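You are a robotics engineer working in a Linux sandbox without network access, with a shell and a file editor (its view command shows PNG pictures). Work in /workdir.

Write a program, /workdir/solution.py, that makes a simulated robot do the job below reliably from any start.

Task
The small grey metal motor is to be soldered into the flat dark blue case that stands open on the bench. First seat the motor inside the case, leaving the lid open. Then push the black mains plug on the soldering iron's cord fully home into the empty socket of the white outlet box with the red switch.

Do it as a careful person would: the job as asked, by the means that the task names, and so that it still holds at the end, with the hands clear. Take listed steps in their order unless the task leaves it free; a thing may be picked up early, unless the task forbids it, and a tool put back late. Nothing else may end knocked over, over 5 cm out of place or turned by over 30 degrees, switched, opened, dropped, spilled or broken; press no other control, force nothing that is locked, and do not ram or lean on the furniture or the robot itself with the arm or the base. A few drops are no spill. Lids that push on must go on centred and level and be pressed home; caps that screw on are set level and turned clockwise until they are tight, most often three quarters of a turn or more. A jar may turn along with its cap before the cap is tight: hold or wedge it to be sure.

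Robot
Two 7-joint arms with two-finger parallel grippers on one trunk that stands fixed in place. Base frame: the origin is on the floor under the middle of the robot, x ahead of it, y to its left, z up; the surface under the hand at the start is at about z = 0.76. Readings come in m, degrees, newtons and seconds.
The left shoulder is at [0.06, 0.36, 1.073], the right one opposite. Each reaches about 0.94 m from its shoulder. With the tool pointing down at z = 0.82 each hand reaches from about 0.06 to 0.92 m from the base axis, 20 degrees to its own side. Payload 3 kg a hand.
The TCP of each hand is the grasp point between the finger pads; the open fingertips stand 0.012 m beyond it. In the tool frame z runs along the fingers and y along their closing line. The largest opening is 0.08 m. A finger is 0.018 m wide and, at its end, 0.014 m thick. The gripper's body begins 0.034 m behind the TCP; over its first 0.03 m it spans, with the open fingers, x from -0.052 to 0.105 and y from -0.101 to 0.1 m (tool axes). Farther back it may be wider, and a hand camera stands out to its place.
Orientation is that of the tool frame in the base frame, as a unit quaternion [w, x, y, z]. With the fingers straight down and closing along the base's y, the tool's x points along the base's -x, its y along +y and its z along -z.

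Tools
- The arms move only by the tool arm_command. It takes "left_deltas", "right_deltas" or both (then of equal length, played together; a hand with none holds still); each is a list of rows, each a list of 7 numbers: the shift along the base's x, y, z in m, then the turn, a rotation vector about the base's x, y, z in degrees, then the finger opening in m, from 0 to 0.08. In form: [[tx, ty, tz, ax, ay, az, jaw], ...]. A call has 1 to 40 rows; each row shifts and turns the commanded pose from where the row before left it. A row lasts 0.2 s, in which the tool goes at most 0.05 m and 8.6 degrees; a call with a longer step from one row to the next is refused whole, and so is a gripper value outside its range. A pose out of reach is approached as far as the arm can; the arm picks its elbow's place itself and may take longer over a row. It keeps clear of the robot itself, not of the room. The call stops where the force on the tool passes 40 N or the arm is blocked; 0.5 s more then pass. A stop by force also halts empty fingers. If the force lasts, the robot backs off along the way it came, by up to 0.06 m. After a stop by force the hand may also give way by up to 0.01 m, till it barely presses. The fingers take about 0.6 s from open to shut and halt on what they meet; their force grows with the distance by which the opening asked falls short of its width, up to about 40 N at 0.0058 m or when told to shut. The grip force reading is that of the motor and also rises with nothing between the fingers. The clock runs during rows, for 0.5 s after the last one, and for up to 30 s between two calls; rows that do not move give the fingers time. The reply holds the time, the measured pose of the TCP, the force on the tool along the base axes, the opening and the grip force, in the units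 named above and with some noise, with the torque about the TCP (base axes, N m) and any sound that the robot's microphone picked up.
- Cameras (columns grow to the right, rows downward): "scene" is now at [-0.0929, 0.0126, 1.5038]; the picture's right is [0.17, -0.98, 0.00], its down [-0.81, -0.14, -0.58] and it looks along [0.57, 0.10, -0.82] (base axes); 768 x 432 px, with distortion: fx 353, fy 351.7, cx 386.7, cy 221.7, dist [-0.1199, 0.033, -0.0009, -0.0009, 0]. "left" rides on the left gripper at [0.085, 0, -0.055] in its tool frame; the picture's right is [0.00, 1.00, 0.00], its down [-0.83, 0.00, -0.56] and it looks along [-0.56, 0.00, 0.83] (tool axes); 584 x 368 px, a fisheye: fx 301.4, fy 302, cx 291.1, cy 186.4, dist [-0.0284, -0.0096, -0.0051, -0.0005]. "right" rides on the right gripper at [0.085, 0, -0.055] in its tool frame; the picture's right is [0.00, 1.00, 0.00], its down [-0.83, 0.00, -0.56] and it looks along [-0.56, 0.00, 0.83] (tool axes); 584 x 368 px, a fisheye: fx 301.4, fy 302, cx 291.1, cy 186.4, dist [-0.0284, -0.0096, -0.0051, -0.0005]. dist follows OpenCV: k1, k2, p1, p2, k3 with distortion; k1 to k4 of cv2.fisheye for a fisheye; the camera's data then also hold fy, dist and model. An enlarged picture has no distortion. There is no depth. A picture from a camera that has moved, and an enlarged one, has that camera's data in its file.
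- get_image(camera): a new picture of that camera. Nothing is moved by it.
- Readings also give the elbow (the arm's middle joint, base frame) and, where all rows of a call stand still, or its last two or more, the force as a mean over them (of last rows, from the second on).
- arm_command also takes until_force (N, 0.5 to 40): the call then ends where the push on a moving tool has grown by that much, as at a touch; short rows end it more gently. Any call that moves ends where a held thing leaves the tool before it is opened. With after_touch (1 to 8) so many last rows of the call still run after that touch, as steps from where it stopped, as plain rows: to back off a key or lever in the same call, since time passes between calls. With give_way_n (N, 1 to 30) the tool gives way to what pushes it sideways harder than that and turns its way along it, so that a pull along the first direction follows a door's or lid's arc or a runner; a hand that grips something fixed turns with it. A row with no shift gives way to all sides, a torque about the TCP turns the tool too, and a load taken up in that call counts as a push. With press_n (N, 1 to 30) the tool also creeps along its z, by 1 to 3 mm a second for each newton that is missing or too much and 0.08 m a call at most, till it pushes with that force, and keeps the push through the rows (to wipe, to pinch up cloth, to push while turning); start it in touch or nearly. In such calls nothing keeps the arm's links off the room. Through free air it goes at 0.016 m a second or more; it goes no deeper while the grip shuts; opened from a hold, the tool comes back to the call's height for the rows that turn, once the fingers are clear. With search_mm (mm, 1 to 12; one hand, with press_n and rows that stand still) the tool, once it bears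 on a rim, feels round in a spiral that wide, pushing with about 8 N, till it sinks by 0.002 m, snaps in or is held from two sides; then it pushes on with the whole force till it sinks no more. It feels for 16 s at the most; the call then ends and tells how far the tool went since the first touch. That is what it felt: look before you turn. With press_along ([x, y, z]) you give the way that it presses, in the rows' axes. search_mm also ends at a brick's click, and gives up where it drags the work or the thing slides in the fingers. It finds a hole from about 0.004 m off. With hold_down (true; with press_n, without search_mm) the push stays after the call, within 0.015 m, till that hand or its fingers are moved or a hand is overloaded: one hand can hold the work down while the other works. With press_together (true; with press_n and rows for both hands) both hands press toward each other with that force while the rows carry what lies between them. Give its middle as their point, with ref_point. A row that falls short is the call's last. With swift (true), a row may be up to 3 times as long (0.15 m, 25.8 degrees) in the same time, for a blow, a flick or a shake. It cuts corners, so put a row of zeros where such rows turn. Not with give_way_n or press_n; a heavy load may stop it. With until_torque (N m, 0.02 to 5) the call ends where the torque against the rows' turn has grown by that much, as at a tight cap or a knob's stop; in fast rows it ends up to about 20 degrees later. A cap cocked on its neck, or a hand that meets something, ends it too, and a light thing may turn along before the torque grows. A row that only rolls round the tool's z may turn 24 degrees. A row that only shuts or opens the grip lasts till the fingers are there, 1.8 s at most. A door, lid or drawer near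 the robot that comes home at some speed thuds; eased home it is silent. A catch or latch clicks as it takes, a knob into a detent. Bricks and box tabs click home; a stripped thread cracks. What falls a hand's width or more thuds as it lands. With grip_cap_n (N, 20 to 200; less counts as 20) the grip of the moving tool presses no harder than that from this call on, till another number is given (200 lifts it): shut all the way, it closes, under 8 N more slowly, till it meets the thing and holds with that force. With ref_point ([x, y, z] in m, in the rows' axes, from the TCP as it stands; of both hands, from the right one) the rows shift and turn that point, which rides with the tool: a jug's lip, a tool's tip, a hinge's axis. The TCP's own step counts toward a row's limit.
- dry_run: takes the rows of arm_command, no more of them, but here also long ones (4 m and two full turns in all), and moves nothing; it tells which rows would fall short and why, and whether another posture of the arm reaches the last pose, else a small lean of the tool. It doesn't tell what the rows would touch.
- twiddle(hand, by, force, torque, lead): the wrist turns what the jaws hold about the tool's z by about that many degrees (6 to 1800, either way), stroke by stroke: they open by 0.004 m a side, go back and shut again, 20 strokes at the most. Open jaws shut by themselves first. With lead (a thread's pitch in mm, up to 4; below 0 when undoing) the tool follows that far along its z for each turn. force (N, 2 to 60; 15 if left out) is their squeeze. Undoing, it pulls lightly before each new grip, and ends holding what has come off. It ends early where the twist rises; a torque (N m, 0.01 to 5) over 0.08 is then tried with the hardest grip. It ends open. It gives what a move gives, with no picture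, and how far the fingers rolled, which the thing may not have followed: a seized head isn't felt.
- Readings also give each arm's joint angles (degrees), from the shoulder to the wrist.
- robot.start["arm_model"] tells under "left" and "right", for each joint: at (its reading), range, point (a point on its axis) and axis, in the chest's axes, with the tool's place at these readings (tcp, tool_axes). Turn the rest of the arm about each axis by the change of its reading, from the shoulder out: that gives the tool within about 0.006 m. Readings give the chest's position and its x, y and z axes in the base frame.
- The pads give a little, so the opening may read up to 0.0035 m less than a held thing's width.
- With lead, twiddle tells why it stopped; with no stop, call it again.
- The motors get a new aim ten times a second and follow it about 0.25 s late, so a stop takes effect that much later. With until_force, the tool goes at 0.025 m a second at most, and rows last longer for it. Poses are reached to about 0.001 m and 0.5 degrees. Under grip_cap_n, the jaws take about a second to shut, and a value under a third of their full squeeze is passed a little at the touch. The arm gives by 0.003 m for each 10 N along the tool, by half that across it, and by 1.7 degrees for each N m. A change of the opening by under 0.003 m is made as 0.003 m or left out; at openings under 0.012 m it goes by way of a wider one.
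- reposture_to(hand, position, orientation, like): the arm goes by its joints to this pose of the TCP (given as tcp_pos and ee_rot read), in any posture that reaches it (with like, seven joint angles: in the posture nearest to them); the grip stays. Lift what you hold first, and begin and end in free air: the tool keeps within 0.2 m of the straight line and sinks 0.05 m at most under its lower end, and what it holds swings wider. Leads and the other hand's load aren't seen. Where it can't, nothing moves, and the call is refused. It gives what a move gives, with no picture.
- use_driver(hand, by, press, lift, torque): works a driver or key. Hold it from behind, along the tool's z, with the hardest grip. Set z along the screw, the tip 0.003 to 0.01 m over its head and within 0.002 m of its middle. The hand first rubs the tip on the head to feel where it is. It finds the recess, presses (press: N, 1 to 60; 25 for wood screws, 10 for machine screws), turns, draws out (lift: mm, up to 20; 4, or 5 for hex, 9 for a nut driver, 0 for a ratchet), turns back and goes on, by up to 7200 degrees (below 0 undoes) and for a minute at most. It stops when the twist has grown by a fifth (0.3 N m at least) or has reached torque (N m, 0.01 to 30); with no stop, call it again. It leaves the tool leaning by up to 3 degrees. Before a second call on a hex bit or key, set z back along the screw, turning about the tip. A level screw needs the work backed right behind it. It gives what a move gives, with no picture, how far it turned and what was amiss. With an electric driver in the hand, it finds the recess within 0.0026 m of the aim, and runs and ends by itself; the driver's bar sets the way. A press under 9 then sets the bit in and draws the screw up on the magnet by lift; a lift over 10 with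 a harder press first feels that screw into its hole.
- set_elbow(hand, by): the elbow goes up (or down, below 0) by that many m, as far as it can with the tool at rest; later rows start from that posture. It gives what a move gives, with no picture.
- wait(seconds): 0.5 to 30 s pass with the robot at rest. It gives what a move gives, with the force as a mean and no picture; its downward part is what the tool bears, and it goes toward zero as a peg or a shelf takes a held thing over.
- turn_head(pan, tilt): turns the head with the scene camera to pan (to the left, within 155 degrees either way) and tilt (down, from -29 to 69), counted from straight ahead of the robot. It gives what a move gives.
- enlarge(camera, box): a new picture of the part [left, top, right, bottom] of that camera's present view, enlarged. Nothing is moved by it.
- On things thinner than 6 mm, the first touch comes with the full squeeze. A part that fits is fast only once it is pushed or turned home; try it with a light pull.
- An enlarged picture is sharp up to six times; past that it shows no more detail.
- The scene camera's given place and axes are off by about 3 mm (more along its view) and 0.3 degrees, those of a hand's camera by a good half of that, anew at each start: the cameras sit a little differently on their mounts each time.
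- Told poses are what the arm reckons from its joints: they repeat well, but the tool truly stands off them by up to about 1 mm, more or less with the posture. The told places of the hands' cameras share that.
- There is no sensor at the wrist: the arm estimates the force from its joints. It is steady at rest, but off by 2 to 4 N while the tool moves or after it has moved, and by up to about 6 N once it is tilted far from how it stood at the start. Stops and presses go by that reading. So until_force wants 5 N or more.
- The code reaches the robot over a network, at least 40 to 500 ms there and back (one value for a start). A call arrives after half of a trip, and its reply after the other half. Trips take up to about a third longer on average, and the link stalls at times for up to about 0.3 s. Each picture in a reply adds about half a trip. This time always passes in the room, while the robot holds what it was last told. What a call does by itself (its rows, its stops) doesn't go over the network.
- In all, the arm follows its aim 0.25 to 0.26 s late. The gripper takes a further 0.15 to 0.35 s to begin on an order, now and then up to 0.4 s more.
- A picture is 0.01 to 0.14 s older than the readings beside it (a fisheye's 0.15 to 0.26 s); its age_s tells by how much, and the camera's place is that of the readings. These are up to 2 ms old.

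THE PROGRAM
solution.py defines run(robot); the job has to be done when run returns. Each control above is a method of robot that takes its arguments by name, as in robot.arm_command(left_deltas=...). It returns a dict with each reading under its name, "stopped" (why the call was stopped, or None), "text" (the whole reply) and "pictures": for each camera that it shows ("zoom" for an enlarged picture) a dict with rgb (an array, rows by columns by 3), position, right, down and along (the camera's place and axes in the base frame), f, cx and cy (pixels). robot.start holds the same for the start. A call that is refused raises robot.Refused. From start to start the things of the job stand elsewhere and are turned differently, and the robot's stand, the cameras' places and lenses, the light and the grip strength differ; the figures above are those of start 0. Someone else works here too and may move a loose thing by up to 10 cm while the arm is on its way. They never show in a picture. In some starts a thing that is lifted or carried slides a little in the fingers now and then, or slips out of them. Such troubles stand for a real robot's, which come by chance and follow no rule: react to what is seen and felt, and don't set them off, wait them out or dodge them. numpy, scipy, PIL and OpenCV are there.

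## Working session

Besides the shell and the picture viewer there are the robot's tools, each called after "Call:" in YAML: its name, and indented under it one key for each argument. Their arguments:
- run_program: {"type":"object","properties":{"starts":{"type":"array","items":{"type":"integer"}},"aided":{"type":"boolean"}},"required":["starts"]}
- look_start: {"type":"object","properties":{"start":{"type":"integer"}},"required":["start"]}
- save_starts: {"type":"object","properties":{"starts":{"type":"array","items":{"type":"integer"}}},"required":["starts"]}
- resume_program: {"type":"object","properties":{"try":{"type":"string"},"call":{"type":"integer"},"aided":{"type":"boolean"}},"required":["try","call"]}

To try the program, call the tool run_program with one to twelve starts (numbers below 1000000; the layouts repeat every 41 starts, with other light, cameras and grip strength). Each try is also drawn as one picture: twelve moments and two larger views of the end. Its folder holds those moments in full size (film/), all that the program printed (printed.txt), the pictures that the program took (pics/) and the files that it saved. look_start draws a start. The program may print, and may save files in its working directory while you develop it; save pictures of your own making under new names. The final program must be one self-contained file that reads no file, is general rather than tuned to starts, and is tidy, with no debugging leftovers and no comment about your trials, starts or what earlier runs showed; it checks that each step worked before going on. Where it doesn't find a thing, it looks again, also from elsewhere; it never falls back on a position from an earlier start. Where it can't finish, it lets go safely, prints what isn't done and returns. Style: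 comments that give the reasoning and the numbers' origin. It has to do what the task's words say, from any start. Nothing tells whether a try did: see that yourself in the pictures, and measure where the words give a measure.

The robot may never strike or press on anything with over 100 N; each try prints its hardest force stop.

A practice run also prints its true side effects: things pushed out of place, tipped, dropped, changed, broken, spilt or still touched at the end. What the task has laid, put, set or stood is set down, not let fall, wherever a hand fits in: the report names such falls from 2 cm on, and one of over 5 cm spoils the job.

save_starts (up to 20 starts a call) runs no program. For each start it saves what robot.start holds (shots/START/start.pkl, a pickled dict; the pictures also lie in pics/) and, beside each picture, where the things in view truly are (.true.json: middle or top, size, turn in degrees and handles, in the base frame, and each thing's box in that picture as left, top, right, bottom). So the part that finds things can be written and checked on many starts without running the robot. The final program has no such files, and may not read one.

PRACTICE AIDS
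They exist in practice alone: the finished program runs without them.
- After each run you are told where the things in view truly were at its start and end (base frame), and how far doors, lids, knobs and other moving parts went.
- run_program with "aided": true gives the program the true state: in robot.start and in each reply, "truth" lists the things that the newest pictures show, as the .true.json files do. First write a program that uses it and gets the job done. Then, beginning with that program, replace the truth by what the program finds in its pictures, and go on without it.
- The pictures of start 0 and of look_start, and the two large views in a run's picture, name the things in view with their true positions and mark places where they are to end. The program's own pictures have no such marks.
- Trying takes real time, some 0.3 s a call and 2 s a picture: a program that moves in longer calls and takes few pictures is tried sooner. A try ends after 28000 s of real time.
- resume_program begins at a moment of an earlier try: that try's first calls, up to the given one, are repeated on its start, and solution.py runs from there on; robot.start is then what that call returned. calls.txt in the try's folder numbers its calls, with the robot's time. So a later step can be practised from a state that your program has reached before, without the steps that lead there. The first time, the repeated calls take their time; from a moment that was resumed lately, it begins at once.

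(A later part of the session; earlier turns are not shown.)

```bash
cd /workdir; sed -n 1,360p src/f_steps.py
```

```text
# ----------------------------------------------------------------- the job

class Job:
    """The steps of the job, and the rounds of looking and doing that lead through them."""

    def __init__(self, robot):
        self.rig = Rig(robot)
        self.seen = Scene(self.rig)
        self.failed_grasps = []
        self.middle = 0.0       # the y about which the work lies
        self.carried = None     # the thing that a hand holds in the air
        self.motor_laid = self.plug_pushed = False

    # ---- getting about

    def transit(self, hand, goal):
        """A route over everything on the bench. The hand turns with the fingers
        straight down, where it reaches equally far at every heading."""
        model, start = self.rig.models[hand], self.rig.pose(hand)
        if apart(goal, start) < 0.08 and start[2] > HOVER - 0.01:
            return list(np.linspace(start, goal, 5))
        over = [model.drawn_in(upright(raised(end, HOVER + 0.03))) for end in (start, goal)]
        return [start, raised(start, HOVER), *over, goal]

    def go(self, hand, goal):
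        """Take the empty hand to a pose in free air; by its joints if a straight
        way is out of the wrist's range."""
        if apart(self.rig.pose(hand), goal) < 0.01:
            return
        self.rig.jaw[hand] = 0.08
        route = self.transit(hand, goal)
        if self.rig.can_follow(hand, route[1:]):
            self.rig.move(hand, route[1:] + [goal], speed=0.24)
        else:
            self.rig.move(hand, [self.rig.models[hand].drawn_in(raised(route[0], HOVER + 0.1))])
            self.rig.swing(hand, goal)

    def inner_first(self, hands):
        """The hand that is further across moves first, as it may block the other."""
        return sorted(hands, key=lambda hand: SIDE[hand] * (self.rig.pose(hand)[1] - self.middle))

    def rest(self, *hands):
        """Beside the shoulders: out of the other arm's way and of the head's view."""
        for hand in self.inner_first(hands):
            self.go(hand, np.array([0.36, 0.56 * SIDE[hand], 1.08, 115 * SIDE[hand], -20, 0]))

    def survey(self):
        """Look at the bench from the head and from both sides; from 0.3 m up, the
        hands' cameras take in all of it. What isn't found is looked for again
        from further forward and from further back."""
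        if self.seen.socket is None:
            self.rest(*SIDE)
            self.seen.find_socket()
        x, self.middle = self.seen.socket[:2]
        for back, aside in ((0.28, 0.21), (0.17, 0.17), (0.44, 0.24)):
            for hand in self.inner_first(SIDE):
                pose = np.array([x - back, self.middle + aside * SIDE[hand], 1.05, 90 * SIDE[hand], 0, 0])
                self.go(hand, self.rig.models[hand].drawn_in(pose))
            missing = self.seen.survey(plug_wanted=self.motor_laid)
            if not missing:
                return
        self.seen.doubted = []
        raise Setback(f"the {missing} isn't to be seen")

    def withdraw(self, hand):
        """Let go, opening only by 6 mm a side, and leave the bench."""
        rig = self.rig
        rig.unload(hand)
        if rig.jaw[hand] == 0:
            rig.grip(hand, rig.gap(hand) + 0.013)
            if self.carried:
                self.seen.released(self.carried, rig.pose(hand))
            self.carried = None
        pose, model = rig.pose(hand), rig.models[hand]
        if pose[2] < CARRY - 0.005:
            _, free, out = way_out(pose, hand_boxes(rig.jaw[hand]), self.seen.obstacles(), self.seen.case)
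            if model.overreach(shifted(pose, out)) > 0:
                free, out = UP * 0.03, UP * 0.09
            free, out = shifted(pose, free), shifted(pose, out)
            rig.move(hand, [free, out, model.drawn_in(raised(out, HOVER))], speed=0.08)

    def free_spots(self, hand, pitch, boxes, obstacles):
        """Other places on the bench as hand poses, with their cost. The hand needs
        room there, and the thing room to be taken again from any side. Near ones with
        little turn are best, towards where it first lay: a cord that is bent out of its
        shape topples the plug, and one that is drawn out drags the case along."""
        pose, steps = self.rig.pose(hand), np.arange(-0.21, 0.22, 0.03)
        for dx, dy, turned in itertools.product(steps, steps, (0, -45, 45, -90, 90)):
            spot = np.r_[pose[:2] + [dx, dy], BENCH + 0.01, pose[3] + turned, pitch, 0]
            on_bench = 0.35 < spot[0] < self.seen.socket[0] - 0.1 and abs(spot[1]) < 0.35
            if on_bench and spacing(spot, pose) > 0.04 and self.rig.models[hand].overreach(spot) < -0.02:
                room = min(CLEAR, *(hand_room(raised(spot, BENCH + z), boxes, obstacles) for z in (0.025, 0.06, 0.1)))
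                around = min(0.125, np.linalg.norm(obstacles[:, :2] - spot[:2], axis=1).min())
                way = 7 * spacing(spot, pose) + 3 * spacing(spot, self.seen.first_seen[self.carried])
                yield way + abs(turned) / 60 - 200 * room - 20 * around, spot

    def set_down(self, hand, pitch):
        """Lower what the hand holds onto a free spot; failing that, straight down."""
        rig, pose, model = self.rig, self.rig.pose(hand), self.rig.models[hand]
        boxes = np.r_[hand_boxes(0.05), LOADS[self.carried]]
        obstacles = self.seen.obstacles("clutter", *(("plug", "cord") if self.carried == "motor" else ("motor",)))
        spots = list(self.free_spots(hand, pitch, boxes, obstacles))
        for least in (CLOSE, OUT_OF_REACH):
            plans = []
            for cost, spot in spots:
                over = [model.drawn_in(raised(end, CARRY)) for end in (pose, upright((pose + spot) / 2), spot)]
                legs = [Leg([pose, shifted(pose, UP * 0.02), over[0]], boxes, OUT_OF_REACH),
                        Leg([*over, raised(spot, BENCH + 0.06)], boxes, least)]
                plans.append(Plan(cost, hand, 0.0, legs, None))
            if plan := self.choose(plans, obstacles):
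                rig.move(hand, [pose for leg in plan.legs for pose in leg.route[1:]], speed=0.1)
                break
        rig.move(hand, [shifted(rig.pose(hand), UP * (BENCH + 0.01 - rig.pose(hand)[2]))], speed=0.02, touch=6)
        self.withdraw(hand)

    def let_go(self):
        """Leave nothing in the hands, and the hands in free air."""
        for hand in SIDE:
            if self.rig.jaw[hand] == 0:
                self.rig.nudge(hand, np.zeros(6))       # fingers that lost hold shut meanwhile
                if self.carried and self.rig.gap(hand) > 0.012:
                    self.rig.unload(hand)
                    self.set_down(hand, self.rig.pose(hand)[4])
        for hand in SIDE:
            self.withdraw(hand)

    # ---- choosing a grasp

    def choose(self, plans, obstacles):
        """The cheapest plan that the model and the robot can both follow. Plans are
        rehearsed in batches, until none of the rest promises to be much cheaper."""
        plans, passed = sorted(plans, key=lambda plan: plan.cost)[:1500], []
        while plans or passed:
            if passed and (not plans or passed[0].cost <= plans[0].cost + 0.15):
                plan = passed.pop(0)
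                if self.rig.can_follow(plan.hand, [pose for leg in plan.legs for pose in leg.route[1:]]):
                    return plan
                continue
            batch = [plan for plan in plans if (plan.hand, len(plan.legs)) == (plans[0].hand, len(plans[0].legs))][:20]
            plans = [plan for plan in plans if not any(plan is taken for taken in batch)]
            passed = sorted(passed + self.rehearse(batch, obstacles), key=lambda plan: plan.cost)
        return None

    def rehearse(self, batch, obstacles):
        """Those of one hand's plans that pass on the model, at their full cost."""
        hand = batch[0].hand
        joints = self.rig.joints(hand)
        for i in range(len(batch[0].legs)):
            legs = [plan.legs[i] for plan in batch]
            joints, rooms = try_routes(self.rig.models[hand], joints, [leg.route for leg in legs],
                                       [leg.boxes for leg in legs], obstacles)
            fits = rooms > legs[0].least
            batch = [plan._replace(cost=plan.cost + 0.3 * tightness(room - legs[0].least))
                     for plan, room, fit in zip(batch, rooms, fits) if fit]
            joints = joints[fits]
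            if not batch:
                break
        return batch

    def pick_plans(self, hand, grasp, cost, openings, obstacles):
        """Plans up to the lift for one grasp: over to it, and down and up. A narrow
        opening, a long way and a grasp like one that failed all add to the cost."""
        for opening in openings:
            boxes = hand_boxes(opening)
            if self.rig.models[hand].overreach(grasp) > 0 or hand_room(grasp, boxes, obstacles) < CLOSE:
                continue
            room, free, out = way_out(grasp, boxes, obstacles, self.seen.case)
            if room < CLOSE:
                continue
            extra = tightness(room) + 15 * (openings[0] - opening)
            extra += 0.5 * sum(np.abs(wrap(failed - grasp)[3:5]).max() < 8 for failed in self.failed_grasps) ** 2
            for wound in windings(grasp, hand):
                near, back = shifted(wound, free), shifted(wound, out)
                there = self.transit(hand, raised(back, HOVER))
                legs = [Leg(there, hand_boxes(0.08), CLEAR),
                        Leg([there[-1], back, near, wound, near, back], boxes, CLOSE)]
                yield Plan(cost + extra + 0.3 * min(apart(there[0], there[-1]), 0.4), hand, opening, legs, wound)

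    def fetch(self, thing, make_plan):
        """Go over the thing, plan anew from a close look, and take it; it may be
        moved until the last moment. Returns the plan with the rest of the way."""
        rig, looked_with = self.rig, None
        self.seen.doubted.append(getattr(self.seen, thing))     # until it is in the hand
        self.rest(*SIDE)
        for _ in range(5):
            plan = make_plan()
            if plan is None:
                raise Setback(f"found no way to take the {thing}")
            hand, (hover, back, near) = plan.hand, plan.legs[1].route[:3]
            if hand == looked_with and apart(rig.pose(hand), hover) < 0.05:
                break
            self.rest(other(hand))
            rig.jaw[hand] = 0.08
            rig.move(hand, plan.legs[0].route[1:] + [hover], speed=0.24)
            self.seen.look_closely(hand, thing)
            looked_with = hand
        else:
            raise Setback(f"no way to take the {thing} holds up to a close look")
        rig.jaw[hand] = plan.opening
        rig.move(hand, [hover, hover, back, back], speed=0.12)
        rig.move(hand, [near, near], speed=0.08)
        self.failed_grasps.append(plan.grasp)       # until it is known to hold
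        self.seen.confirm(hand, thing)
        if rig.move(hand, [plan.grasp], speed=0.025, touch=10) and (rig.pose(hand) - plan.grasp)[2] > 0.004:
            raise Setback(f"the fingers met something above the {thing}")
        if not GAPS[thing][0] < rig.grip(hand, 0.0, GRIPS[thing]) < GAPS[thing][1]:
            raise Setback(f"the fingers didn't close on the {thing} as they should")
        self.failed_grasps.pop()
        self.carried, self.seen.doubted = thing, []
        rig.move(hand, plan.legs[1].route[-2:], speed=0.08)
        return plan

    # ---- the motor

    def motor_places(self, obstacles):
        """Hand poses that lay the motor down near the middle of the case, as
        (cost, pose, the two shifts out). The hand is far wider than the case, so
        its long side must run along the lid, and it leans away from it."""
        places, boxes = [], hand_boxes(0.036)
        for heading, pitch, x in itertools.product((0, -25, 25, 180, 155, 205), PITCHES, (0.002, 0.008, 0.013)):
            spot = np.array([x, 0, CASE_FLOOR + pad_lift(pitch)]) + MOTOR_AHEAD * level(heading)
            pose = np.r_[on_case(self.seen.case, spot), self.seen.case[2] + heading, pitch, 0]
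            if hand_room(pose, boxes, obstacles) > 0.004:
                room, free, out = way_out(pose, boxes, obstacles, self.seen.case)
                if room > 0.004:
                    places.append((1.5 * tightness(room) + 15 * x + 0.1 * (heading % 180 != 0), pose, free, out))
        return places

    def motor_carries(self, plan, places):
        """The plan, carried on to each of the places: low over the bench, low at
        first, or over the lid all the way."""
        model, boxes, (there, down) = self.rig.models[plan.hand], hand_boxes(0.036), plan.legs
        for cost, place, free, out in places:
            # A motor that is let go askew drops at one end: 4 mm at 15 degrees.
            askew = abs(place[4] - plan.grasp[4])
            if askew > 16 or model.overreach(place) > 0:
                continue
            for wound in windings(shifted(place, UP * 0.012 * np.sin(np.radians(askew))), plan.hand):
                near, back = shifted(wound, free), shifted(wound, out)
                for extra, first, last in ((0, SKIM, SKIM), (0.15, SKIM, CARRY), (0.35, CARRY, CARRY)):
                    start, end = down.route[-2 if first == SKIM else -1], near if last == SKIM else back
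                    lifted, above = raised(start, first), raised(end, last)
                    halfway = np.r_[(lifted + above)[:2] / 2, first, wound[3], above[4] / 2, 0]
                    way = [start, lifted, model.drawn_in(upright(lifted)), model.drawn_in(halfway), above]
                    legs = [there, down._replace(route=[*down.route[:-1], start]),
                            Leg(way, np.r_[boxes, LOADS["motor"]], CLEAR),
                            Leg([above, end, near, wound, near, back], boxes, CLOSE)]
                    extra += 0.02 * askew + 0.001 * abs(wound[3] - start[3])
                    yield plan._replace(cost=plan.cost + cost + extra, legs=legs)

    def motor_plan(self):
        """Across the motor's body if there is room, else by its ends. The cord comes to
        no harm if brushed, and the clutter's shape is known only roughly, so they may
        be given up. If no grasp suits the case, the motor is first moved to a freer place."""
        motor = self.seen.motor
        for soft in (("clutter", "plug", "cord"), ("clutter", "plug"), ("plug",)):
            obstacles, picks = self.seen.obstacles(*soft), []
            for hand, aside, pitch in itertools.product(SIDE, (0, 180, 90, 270), PITCHES):
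                by_ends = aside % 180 != 0
                spot = motor[:3] + UP * (pad_lift(pitch) - MOTOR_RADIUS)
                spot += level(motor[3]) * MOTOR_SHAFT / 2 if by_ends else level(motor[3] + aside) * MOTOR_AHEAD
                cost = 0.3 + 0.9 * by_ends + 0.004 * abs(pitch) - 0.5 * SIDE[hand] * motor[1]
                picks += self.pick_plans(hand, np.r_[spot, motor[3] + aside, pitch, 0], cost,
                                         (0.046,) if by_ends else (0.04, 0.03), obstacles)
            places = self.motor_places(obstacles)
            plan = self.choose([plan for pick in picks for plan in self.motor_carries(pick, places)], obstacles)
            if plan:
                return plan
        return self.choose([pick._replace(aside=pick.grasp[4]) for pick in picks], obstacles)

    def seat_motor(self):
        """Carry the motor to the case and lower it until it touches the floor."""
        rig = self.rig
        # One that fell into the case is laid anew, but counts if it can't be taken.
        self.motor_laid = self.seen.motor_in_case() and self.motor_plan() is None
        if self.motor_laid:
            return None
        # If it couldn't be taken for the plug beside it, that is moved aside.
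        if self.seen.plug_by_motor() and self.seen.doubts(self.seen.motor):
            plan = self.fetch("plug", lambda: self.plug_plan(plugging=False))
        else:
            plan = self.fetch("motor", self.motor_plan)
        if plan.aside is not None:
            return self.set_down(plan.hand, plan.aside)
        hand, (_, end, near, place, _, back) = plan.hand, plan.legs[3].route
        for route, speed in ((plan.legs[2].route[1:], 0.15), ([end, near], 0.08)):
            rig.move(hand, route + route[-1:], speed)
            self.seen.confirm(hand)
        # Aimed 2 mm into the floor, so that the motor is surely down. Resting
        # on the case's rim, it would stop 12 mm short.
        rig.move(hand, [shifted(place, UP * -0.002)], speed=0.02, touch=6)
        if rig.gap(hand) < 0.015 or (rig.pose(hand) - place)[2] > 0.01:
            raise Setback("the motor didn't come down on the case's floor")
        rig.grip(hand, rig.gap(hand) + 0.012)
        self.carried, self.motor_laid = None, True
        self.seen.released("motor", place)
        rig.move(hand, [near, back, raised(back, HOVER)], speed=0.08)

    # ---- the way of the plug

    def pose_for(self, held, tips, tilt=0.0):
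        """The hand pose that brings the pins' tips to a place at the outlet, the
        plug being tilted by so much (pins forward)."""
        pose = np.r_[0, 0, 0, self.seen.socket[3], held.pitch + tilt, 0]
        pose[:3] = self.seen.at_outlet(tips) - tool_axes(pose) @ held.tips
        return pose

    def least_pitch(self, hand, held, slack=0.0):
        """The least pitch at which the hand, swung about the pads, would reach
        the plug in the socket. Past 56 degrees the reach grows no more."""
        seated = self.pose_for(held, (0, 0, -PIN_LENGTH))
        pitches = [pitch for pitch in range(10, 57)
                   if self.rig.models[hand].overreach(np.r_[seated[:4], pitch, 0]) < slack]
        return min(pitches, default=None)

    def plugging_hands(self):
        """Each hand that reaches the socket, with the plug's middle from its pads (a hold
        on the rear half adds to the reach), its least pitch, and the arm's posture there."""
        for hand in SIDE:
            body = np.array([0.008, 0, -0.003])
            if (self.least_pitch(hand, held_as(body + TIPS, 0)) or 90) > 36:
                body = np.array([0.013, 0, -0.004])
            least = self.least_pitch(hand, held_as(body + TIPS, 0))
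            if least is not None:
                there = self.pose_for(held_as(body + TIPS, least), (-0.06, 0, 0.03))
                yield hand, body, least, self.rig.models[hand].posture(there)

    def socket_free(self, case, hands, room=0.0):
        """Whether a case there lets one of those hands by with a plug that was picked up steeply."""
        return any(self.outlet_way(hand, posture, held_as(body + TIPS, 10), least + 4, case, room)
                   for hand, body, least, posture in hands)

    def swing_arc(self, held, wanted, y):
        """The poses that swing the plug between the pads by pushing its pins
        against the plate's front edge: an arc about the tips, which stay 9 mm
        under the plate's top. It goes 25 degrees at most before the next look."""
        pitch = np.clip(held.pitch + 35, wanted - 14, wanted - 4)
        first = pitch - held.pitch
        last = max(first - 25, pitch - wanted) - 3      # pads and arm give by 3 degrees
        edge = np.array([-PLATE_HALF - PIN_RADIUS, y, -0.009])
        arc = [self.pose_for(swung(held, pitch - tilt), edge + [0.0005, 0, 0], tilt)
               for tilt in np.linspace(first, last, 4)]
        return [self.pose_for(held, edge - [0.005, 0, 0], first), *arc]

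    def outlet_way(self, hand, joints, held, wanted, case, least_room=0.0):
        """The poses at the outlet: waiting where the hand's camera looks down on
        the holes, swinging the plug to the wanted pitch, and coming in low over
        the plate, whose edge then holds the cord back. They are shifted aside or
        up if the case's lid is in the way; None if that doesn't give the least room."""
        ready, ways = swung(held, wanted), []
        for y, x, z, before in ((0, -0.068, 0.045, (-0.05, 0, 0.004)), (0.028, -0.068, 0.045, (-0.045, 0.025, 0.004)),
                                (-0.028, -0.068, 0.045, (-0.045, -0.025, 0.004)), (0, -0.06, 0.08, (-0.01, 0, 0.025))):
            waiting = np.r_[self.seen.at_outlet([x, y, z]), self.seen.socket[3], wanted, 0]
            arc, last = [waiting] * 5, waiting
            if held.pitch < wanted:
                arc, last = self.swing_arc(held, wanted, y), self.swing_arc(swung(held, wanted - 8), wanted, y)[0]
            inward = [self.pose_for(ready, tips) for tips in (before, (0, 0, 0.004), (0, 0, -0.011))]
            ways.append(OutletWay(waiting, arc, inward[0], [waiting, arc[0], last, waiting, *inward]))
        rooms = try_routes(self.rig.models[hand], joints, [way.route for way in ways],
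                           [hand_boxes(PLUG[1])] * len(ways), lid_skin(case))[1]
```

```bash
cd /workdir; sed -n 361,700p src/f_steps.py; cat src/g_run.py
```

```text
        return ways[np.argmax(np.minimum(rooms, 0.012))] if rooms.max() > least_room else None

    def plug_carries(self, plan, ending):
        """The plan, carried on to the socket. The plug goes round the case the
        way its cord came, so that the cord isn't drawn across the lid."""
        model, case, boxes = self.rig.models[plan.hand], self.seen.case, hand_boxes(PLUG[1])
        start, waiting = plan.legs[1].route[-1], ending.waiting
        ends = np.array([start[:2], waiting[:2]]) - case[:2]
        angles = np.linspace(self.seen.cord_bearing(start), bearing(ends[1]), 6)[1:5]
        radii = np.maximum(np.linspace(*np.linalg.norm(ends, axis=1), 6)[1:5], 0.2 if angles[0] > 170 else 0.12)
        round_case = case[:2] + level(angles[:, None])[:, :2] * radii[:, None]
        for extra in (0, 0.06):
            lifted = raised(start, CARRY + extra)
            way = [start, lifted, model.drawn_in(upright(lifted))]
            for spot, turned, leant in zip(round_case, (0.3, 0.7, 1, 1), (0, 0, 0.4, 0.8)):
                heading = start[3] + turned * (waiting[3] - start[3])
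                way.append(model.drawn_in(np.r_[spot, lifted[2], heading, leant * waiting[4], 0]))
            way.append(raised(waiting, lifted[2]))
            legs = [Leg(way, np.r_[boxes, LOADS["plug"]], CLEAR), Leg([way[-1], *ending.route], boxes, 0.001)]
            yield plan._replace(cost=plan.cost + 3 * extra + 0.001 * abs(start[3]), legs=plan.legs + legs)

    def plug_plan(self, plugging=True):
        """Straight to the socket, or, at a far higher cost, to a better place on the
        bench. The clutter's shape is known only roughly, so it may be given up."""
        for soft in (("motor", "clutter"), ("motor",)):
            obstacles = self.seen.obstacles(*soft)
            direct = self.plugging_plans(obstacles) if plugging else []
            if plan := self.choose([*direct, *self.righting_plans(obstacles)], obstacles):
                return plan
        return None

    def plugging_plans(self, obstacles):
        """The fingers close along the line of the pins. The hand comes from the cord's
        side: the cord then leaves the socket towards the robot and stays from under the plug."""
        plug, axes = self.seen.plug, thing_axes(self.seen.plug)
        if abs(axes[2, 1]) > np.sin(np.radians(25)):        # the wide hand can't roll further
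            return
        for hand, body, least, posture in self.plugging_hands():
            for pitch in (*range(-30, least - 4, 5), least + 2, least + 4, *range(least + 10, 62, 7)):
                swing = max(0, least - pitch)
                cost = 0.01 * least + (0.15 + (swing / 50) ** 2 if swing else 0.01 * abs(pitch - least - 4))
                grasp = pose_of(plug[:3] - axes @ body, axes @ pitched(pitch))
                if not -40 < grasp[4] < 60 or grasp[2] < BENCH + pad_lift(grasp[4]):
                    continue
                picks = list(self.pick_plans(hand, grasp, cost, (0.05, 0.043), obstacles))
                wanted = least + 4 if swing else pitch
                ending = picks and self.outlet_way(hand, posture, held_as(body + TIPS, pitch), wanted, self.seen.case)
                if ending:
                    for pick in picks:
                        yield from self.plug_carries(pick, ending)

    def righting_plans(self, obstacles):
        """Plans that only move a fallen or hemmed-in plug to a free place, and turn
        its pins downward by pitching the hand. One that lies on its side is taken
        by its front and back, above the cord. A palm that comes down on a cord that
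        stands up would roll the plug over."""
        plug, axes = self.seen.plug, thing_axes(self.seen.plug)
        on_side = abs(axes[2, 1]) > 0.6
        cord = plug[:3] + (box_skin(np.array([0.03, 0.008, 0.008])) + [-0.045, 0, 0]) @ axes.T
        for hand, aside, pitch in itertools.product(SIDE, (-90, 90), PITCHES):
            spot = plug[:3] + UP * (pad_lift(pitch) + 0.003 if on_side else 0.004)
            grasp = np.r_[spot, bearing(axes[:, 0 if on_side else 1]) + aside, pitch, 0]
            in_hand = tool_axes(grasp).T @ axes
            tilt, release = min((1 - (pitched(angle) @ in_hand)[2, 2], angle) for angle in range(-30, 56, 5))
            cost = 3 + 3 * tilt + 0.01 * abs(pitch) + (hand_room(grasp, hand_boxes(0.056)[:6], cord) < 0)
            for plan in self.pick_plans(hand, grasp, cost, (0.056, 0.046), obstacles):
                yield plan._replace(aside=release)

    # ---- plugging in

    def look_at_holes(self, hand):
        """Place the holes; from a little to either side, if the cord hides them."""
        start = self.rig.pose(hand)
        for aside in (0.02, -0.02, 0):
            if self.seen.place_socket(hand):
                break
            self.rig.move(hand, [shifted(start, [0, aside, 0.005])] * 2, speed=0.05)

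    def straighten_plug(self, hand):
        """Swing the plug until the socket is in reach; returns how it is held and
        the way on. In the lightest grip it turns at about 7 N on the pins."""
        rig = self.rig
        self.look_at_holes(hand)
        for _ in range(7):
            held = self.seen.held_plug(hand)
            least = self.least_pitch(hand, held, 0.0012)
            if least is None:
                break
            wanted = held.pitch if held.pitch >= least else least + 5
            way = self.outlet_way(hand, rig.joints(hand), held, wanted, self.seen.case, BRUSHING)
            if way is None:
                break
            if held.pitch >= least:
                return held, way
            rig.grip(hand, 0.0, 20)
            rig.move(hand, [raised(way.arc[0], rig.pose(hand)[2])], speed=0.05)
            rig.settle(hand, way.arc[0])
            rig.move(hand, way.arc[1:], speed=0.008, touch=22)
            rig.move(hand, [shifted(rig.pose(hand), -0.008 * level(way.waiting[3]))], speed=0.04)
            rig.grip(hand, 0.0)
            rig.move(hand, [way.waiting, way.waiting], speed=0.05)
        raise Setback("the plug can't be brought to an angle that reaches the socket")

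    def enter_socket(self, hand, held):
        """Lower the pins into the holes. What is least sure is the plug's tilt in
        the fingers, so further tries go forward and back, by the play of a pin in
        its hole. Returns the load that the arm reads in free air, or None if the
        pins sank less than the 3 mm that the arm may give on the plate."""
        rig = self.rig
        for dx in (0, 0.0015, -0.0015, 0.003, -0.003):
            level_with = self.pose_for(held, (dx, 0, 0))
            rig.settle(hand, shifted(level_with, UP * 0.004))
            rest_load = rig.load(hand)
            rig.move(hand, [shifted(level_with, UP * -0.010)], speed=0.01, touch=12)
            self.note("enter", hand, dx, level_with[2] - rig.pose(hand)[2])
            if level_with[2] - rig.pose(hand)[2] > 0.003:
                return rest_load
            rig.move(hand, [shifted(rig.pose(hand), UP * 0.005)], speed=0.04)
        return None

    def push(self, hand, held, rest_load):
        """Press down with up to 33 N: the task names 25, and the robot stops at 40.
        The stretched arm gives about 1 mm a newton downward but is over ten
        times stiffer along its length; pressing swings it outward and pitches
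        the hand, which would wedge the pins. So the hand turns with whatever
        twists the pins, and at the full force it also rocks a little."""
        rig = self.rig
        outward = unit((rig.pose(hand)[:3] - rig.models[hand].points[1]) * [1, 1, 0])
        rocking = [-1.0, -1.0, 2.0, 1.5, -1.5]
        for _ in range(25):
            pose, (force, torque) = rig.pose(hand), rig.load(hand) - rest_load
            self.note("push", hand, force, torque)
            if not rocking or (rig.snapped and force[2] > 15):
                break
            pins = pose[:3] + tool_axes(pose) @ held.tips + UP * PIN_LENGTH / 2
            spin = np.clip(1.7 * (torque - np.cross(pins - tool_point(pose), force)), -1, 1) * [0.5, 1, 0]
            step = np.clip((33 - force[2]) / 3500, 0.0015, 0.005)
            if force[2] > 31:
                spin[1], step = -rocking.pop(0), 0.0
            shift = np.cross(np.radians(spin), pose[:3] - pins) - UP * step
            shift += outward * (np.clip(force @ outward, -15, 15) / 25000 - 0.1 * step)
            rig.nudge(hand, np.r_[shift, 0, -spin[1], spin[0]])
        rig.unload(hand)

    def press_home(self, hand, held, rest_load):
        """Push until the plug snaps in. One that jams is let go of: it then
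        stands up in the holes by itself, and is taken anew."""
        rig, depth = self.rig, 0.0
        for _ in range(3):
            self.push(hand, held, rest_load)
            self.note("pushed", hand, rig.snapped)
            if rig.snapped:
                return True
            rig.grip(hand, PLUG[1] + 0.006)
            before, depth = depth, self.seen.plug_depth(hand)
            held = self.best_hold(hand)
            rig.settle(hand, self.pose_for(held, (0, 0, -depth)))
            rig.grip(hand, 0.0)
            if depth < before + 0.001:
                break
        return depth > PIN_LENGTH - 0.0015

    def best_hold(self, hand):
        """The hold nearest to the plug's middle that reaches the socket."""
        for behind in (0.003, 0.008, 0.013):
            tips = np.array([behind, 0, -0.004]) + TIPS
            least = self.least_pitch(hand, held_as(tips, 0))
            if least is not None and least < 40:
                break
        return held_as(tips, max((least or 52) + 4, min(self.rig.pose(hand)[4], 45)))

    def plug_in(self):
        """Take the plug to the outlet, set it in the holes and press it home."""
        rig = self.rig
        self.plug_pushed = False
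        if plan := self.case_plan():
            return self.shift_case(plan)
        plan = self.fetch("plug", self.plug_plan)
        if plan.aside is not None:
            return self.set_down(plan.hand, plan.aside)
        hand, waiting = plan.hand, plan.legs[3].route[1]
        rig.move(hand, plan.legs[2].route[1:] + plan.legs[2].route[-1:], speed=0.15)
        self.seen.confirm(hand)
        self.failed_grasps.append(plan.grasp)       # should there be another try
        # The other hand looks on from as far ahead as it reaches, so as to see past the fingers.
        side = SIDE[other(hand)]
        onlooker = np.r_[waiting[0] + 0.12, waiting[1] + 0.26 * side, 0.99, 55 * side, 0, -30 * side]
        self.go(other(hand), rig.models[other(hand)].drawn_in(onlooker))
        for _ in range(3):
            rig.move(hand, [raised(waiting, rig.pose(hand)[2]), waiting, waiting], speed=0.06)
            held, way = self.straighten_plug(hand)
            rig.move(hand, [way.before, self.pose_for(held, (0, 0, 0.004))], speed=0.04)
            rig.snapped, waiting = False, way.waiting
            rest_load = self.enter_socket(hand, held)
            if rest_load is not None:
                self.carried = None
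                self.seen.released("plug", self.seen.socket)
                self.plug_pushed = self.press_home(hand, held, rest_load)
                if self.plug_pushed:
                    return self.withdraw(hand)
                # The cord may lie under the plug: out, and in again.
                self.carried = "plug"
                rig.move(hand, [shifted(rig.pose(hand), UP * 0.025)], speed=0.02)
        raise Setback("the plug didn't go home")

    # ---- the case and its lid

    def case_moves(self, hands, around):
        """The three best changes of the case's place that free the way to the socket, with
        their cost. They stay under the 5 cm and 30 degrees by which the task counts a thing
        out of place, and keep the lid off the plug."""
        case, moves = self.seen.case, []
        for far, way, turned in itertools.product((0.015, 0.03, 0.043), range(0, 360, 30), (0, -24, 24)):
            change = np.r_[far * level(way)[:2], turned, 0]
            if off_case(case + change, around).min() > CLEAR:
                by_plug = np.linalg.norm(lid_skin(case + change) - self.seen.plug[:3], axis=1).min()
                moves.append((20 * far + abs(turned) / 60 - 20 * min(by_plug, 0.07), change))
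        moves.sort(key=lambda move: move[0])
        return list(itertools.islice((move for move in moves if self.socket_free(case + move[1], hands, 0.008)), 3))

    def case_plan(self):
        """If the lid bars every way of the plug to the socket: a plan to take the case
        by a side wall, with the hand's long side along the lid, and slide it. Else None."""
        case, hands = self.seen.case, list(self.plugging_hands())
        if self.socket_free(case, hands):
            return None
        self.rest(*SIDE)
        if (plan := self.plug_plan()) and plan.aside is None:
            return None
        obstacles, plans = self.seen.obstacles("motor", "plug", "clutter"), []
        around = obstacles[off_case(case, obstacles) > 0.012]       # the lid leans out by 7 mm
        moves = self.case_moves(hands, around)
        for hand, side, heading, pitch in itertools.product(SIDE, (1, -1), (0, 180), PITCHES):
            spot = np.array([0.015, side * (CASE[1] - CASE_WALL) / 2, CASE_FLOOR + pad_lift(pitch)])
            grasp = np.r_[on_case(case, spot), case[2] + heading, pitch, 0]
            picks = self.pick_plans(hand, grasp, 0.004 * abs(pitch), (0.022,), obstacles)
            for pick, (cost, change) in itertools.product(picks, moves):
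                there, down = pick.legs
                slid = np.r_[on_case(case + change, spot), pick.grasp[3] + change[2], pitch, 0]
                if hand_room(slid, down.boxes, around) > CLOSE:
                    legs = [there, down._replace(route=down.route[:4]),
                            Leg([pick.grasp, slid], down.boxes, OUT_OF_REACH)]
                    plans.append(pick._replace(cost=pick.cost + cost, legs=legs))
        return self.choose(plans, obstacles)

    def shift_case(self, plan):
        """Slide the case, slowly enough for the motor to stay put in it; it stops at anything in its way."""
        rig, seen, hand = self.rig, self.seen, plan.hand
        _, back, near, grasp = plan.legs[1].route
        rig.jaw[hand] = plan.opening
        rig.move(hand, plan.legs[0].route[1:], speed=0.2)
        rig.move(hand, [back, near, near], speed=0.08)
        seen.confirm(hand)
        if rig.move(hand, [grasp], speed=0.025, touch=8) and (rig.pose(hand) - grasp)[2] > 0.004:
            raise Setback("the fingers met something above the case's wall")
        if rig.grip(hand, 0.0) > CASE_WALL + 0.003:
            raise Setback("the fingers closed on more than the case's wall")
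        rig.move(hand, [plan.legs[2].route[-1]], speed=0.02, touch=12)
        pose, places = rig.pose(hand), np.array([np.r_[seen.case[:2], BENCH], seen.motor[:3]])
        middle, motor = pose[:3] + (places - grasp[:3]) @ turn("z", pose[3] - grasp[3]).T
        seen.case = np.r_[middle[:2], seen.case[2] + pose[3] - grasp[3], seen.case[3]]
        seen.released("motor", motor)
        self.withdraw(hand)

    def open_lid(self):
        """The lid turns at the lightest touch, even the cord's. Shut fingers come
        in under its free edge and take it back along its arc."""
        rig, case, plans = self.rig, self.seen.case, []
        self.rest(*SIDE)

        def under_edge(angle, out, heading, most):
            """The lower the lid, the more the fingers point at its hinge, as far as the
            reach allows; upright ones lift the edge by friction."""
            spot = on_lid(np.r_[case[:3], angle], np.array([CASE[0] / 2 - 0.003 + out, 0, -0.0125]))
            lean = np.clip(80 - angle, 0, most) * -np.cos(np.radians(heading - case[2]))
            return np.r_[spot, heading, max(lean, -30), 0]

        for hand, aside, most in itertools.product(SIDE, (180, 0), (50, 15, 0)):
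            for pose in windings(np.r_[0, 0, 0, case[2] + aside, 0, 0], hand):
                arc = [under_edge(angle, 0, pose[3], most) for angle in np.linspace(case[3] - 3, LID_OPEN + 2, 6)]
                before = under_edge(case[3] - 3, 0.03, pose[3], most)
                after = under_edge(LID_OPEN - 8, 0.05, pose[3], most)
                there = self.transit(hand, raised(before, HOVER))
                legs = [Leg(there, hand_boxes(0), CLEAR), Leg([there[-1], before, *arc, after], hand_boxes(0), CLOSE)]
                cost = 0.3 * (aside == 0) - most / 25 + apart(there[0], there[-1])
                plans.append(Plan(cost, hand, 0.0, legs, None))
        plan = self.choose(plans, self.seen.obstacles("plug", lid=False))
        if plan is None:
            raise Setback("found no way to the lid")
        hand, (_, before, *arc, after) = plan.hand, plan.legs[1].route
        rig.jaw[hand] = 0.0
        rig.move(hand, plan.legs[0].route[1:] + [before], speed=0.15)
        rig.move(hand, arc, speed=0.02, touch=8)
        rig.move(hand, [shifted(rig.pose(hand), 0.01 * level(case[2])), after], speed=0.05)

    # ---- the whole

    def undone(self):
        """The steps that the last survey shows are left, with what is amiss."""
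        seen = self.seen
        steps = [(seen.case[3] > LID_OPEN - 6, self.open_lid, "the lid isn't fully open"),
                 (self.motor_laid and seen.motor_in_case(), self.seat_motor, "the motor isn't seated in the case"),
                 (self.plug_pushed and seen.plug_in_socket(), self.plug_in, "the plug isn't home in the socket")]
        return {step: what for done, step, what in steps if not done}

    def work(self):
        """Each round looks at the bench and takes the first step that is left. A plug
        that falls badly takes a few rounds to stand up again, hence its many tries.
        A lid that stays a little off its stop doesn't hold up the rest."""
        tries = {self.open_lid: 2, self.seat_motor: 10, self.plug_in: 16}
        left, blind_rounds = {self.survey: "the motor isn't seated and the plug isn't in"}, 0
        while blind_rounds < 4:
            try:
                blind_rounds += 1
                self.let_go()
                self.survey()
                left, blind_rounds = self.undone(), 0
                steps = [step for step in left if tries[step] or step != self.open_lid]
                if not steps or not tries[steps[0]]:
                    break
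                tries[steps[0]] -= 1
                steps[0]()
            except (Setback, ValueError) as setback:        # the latter: nothing to choose from
                print(f"Setback: {setback}")
        else:
            with contextlib.suppress(Setback):
                self.let_go()
        print("Not done, as last seen: " + "; ".join(left.values()) if left else "Done.")

    def note(self, *a):
        pass


def run(robot):
    Job(robot).work()
```

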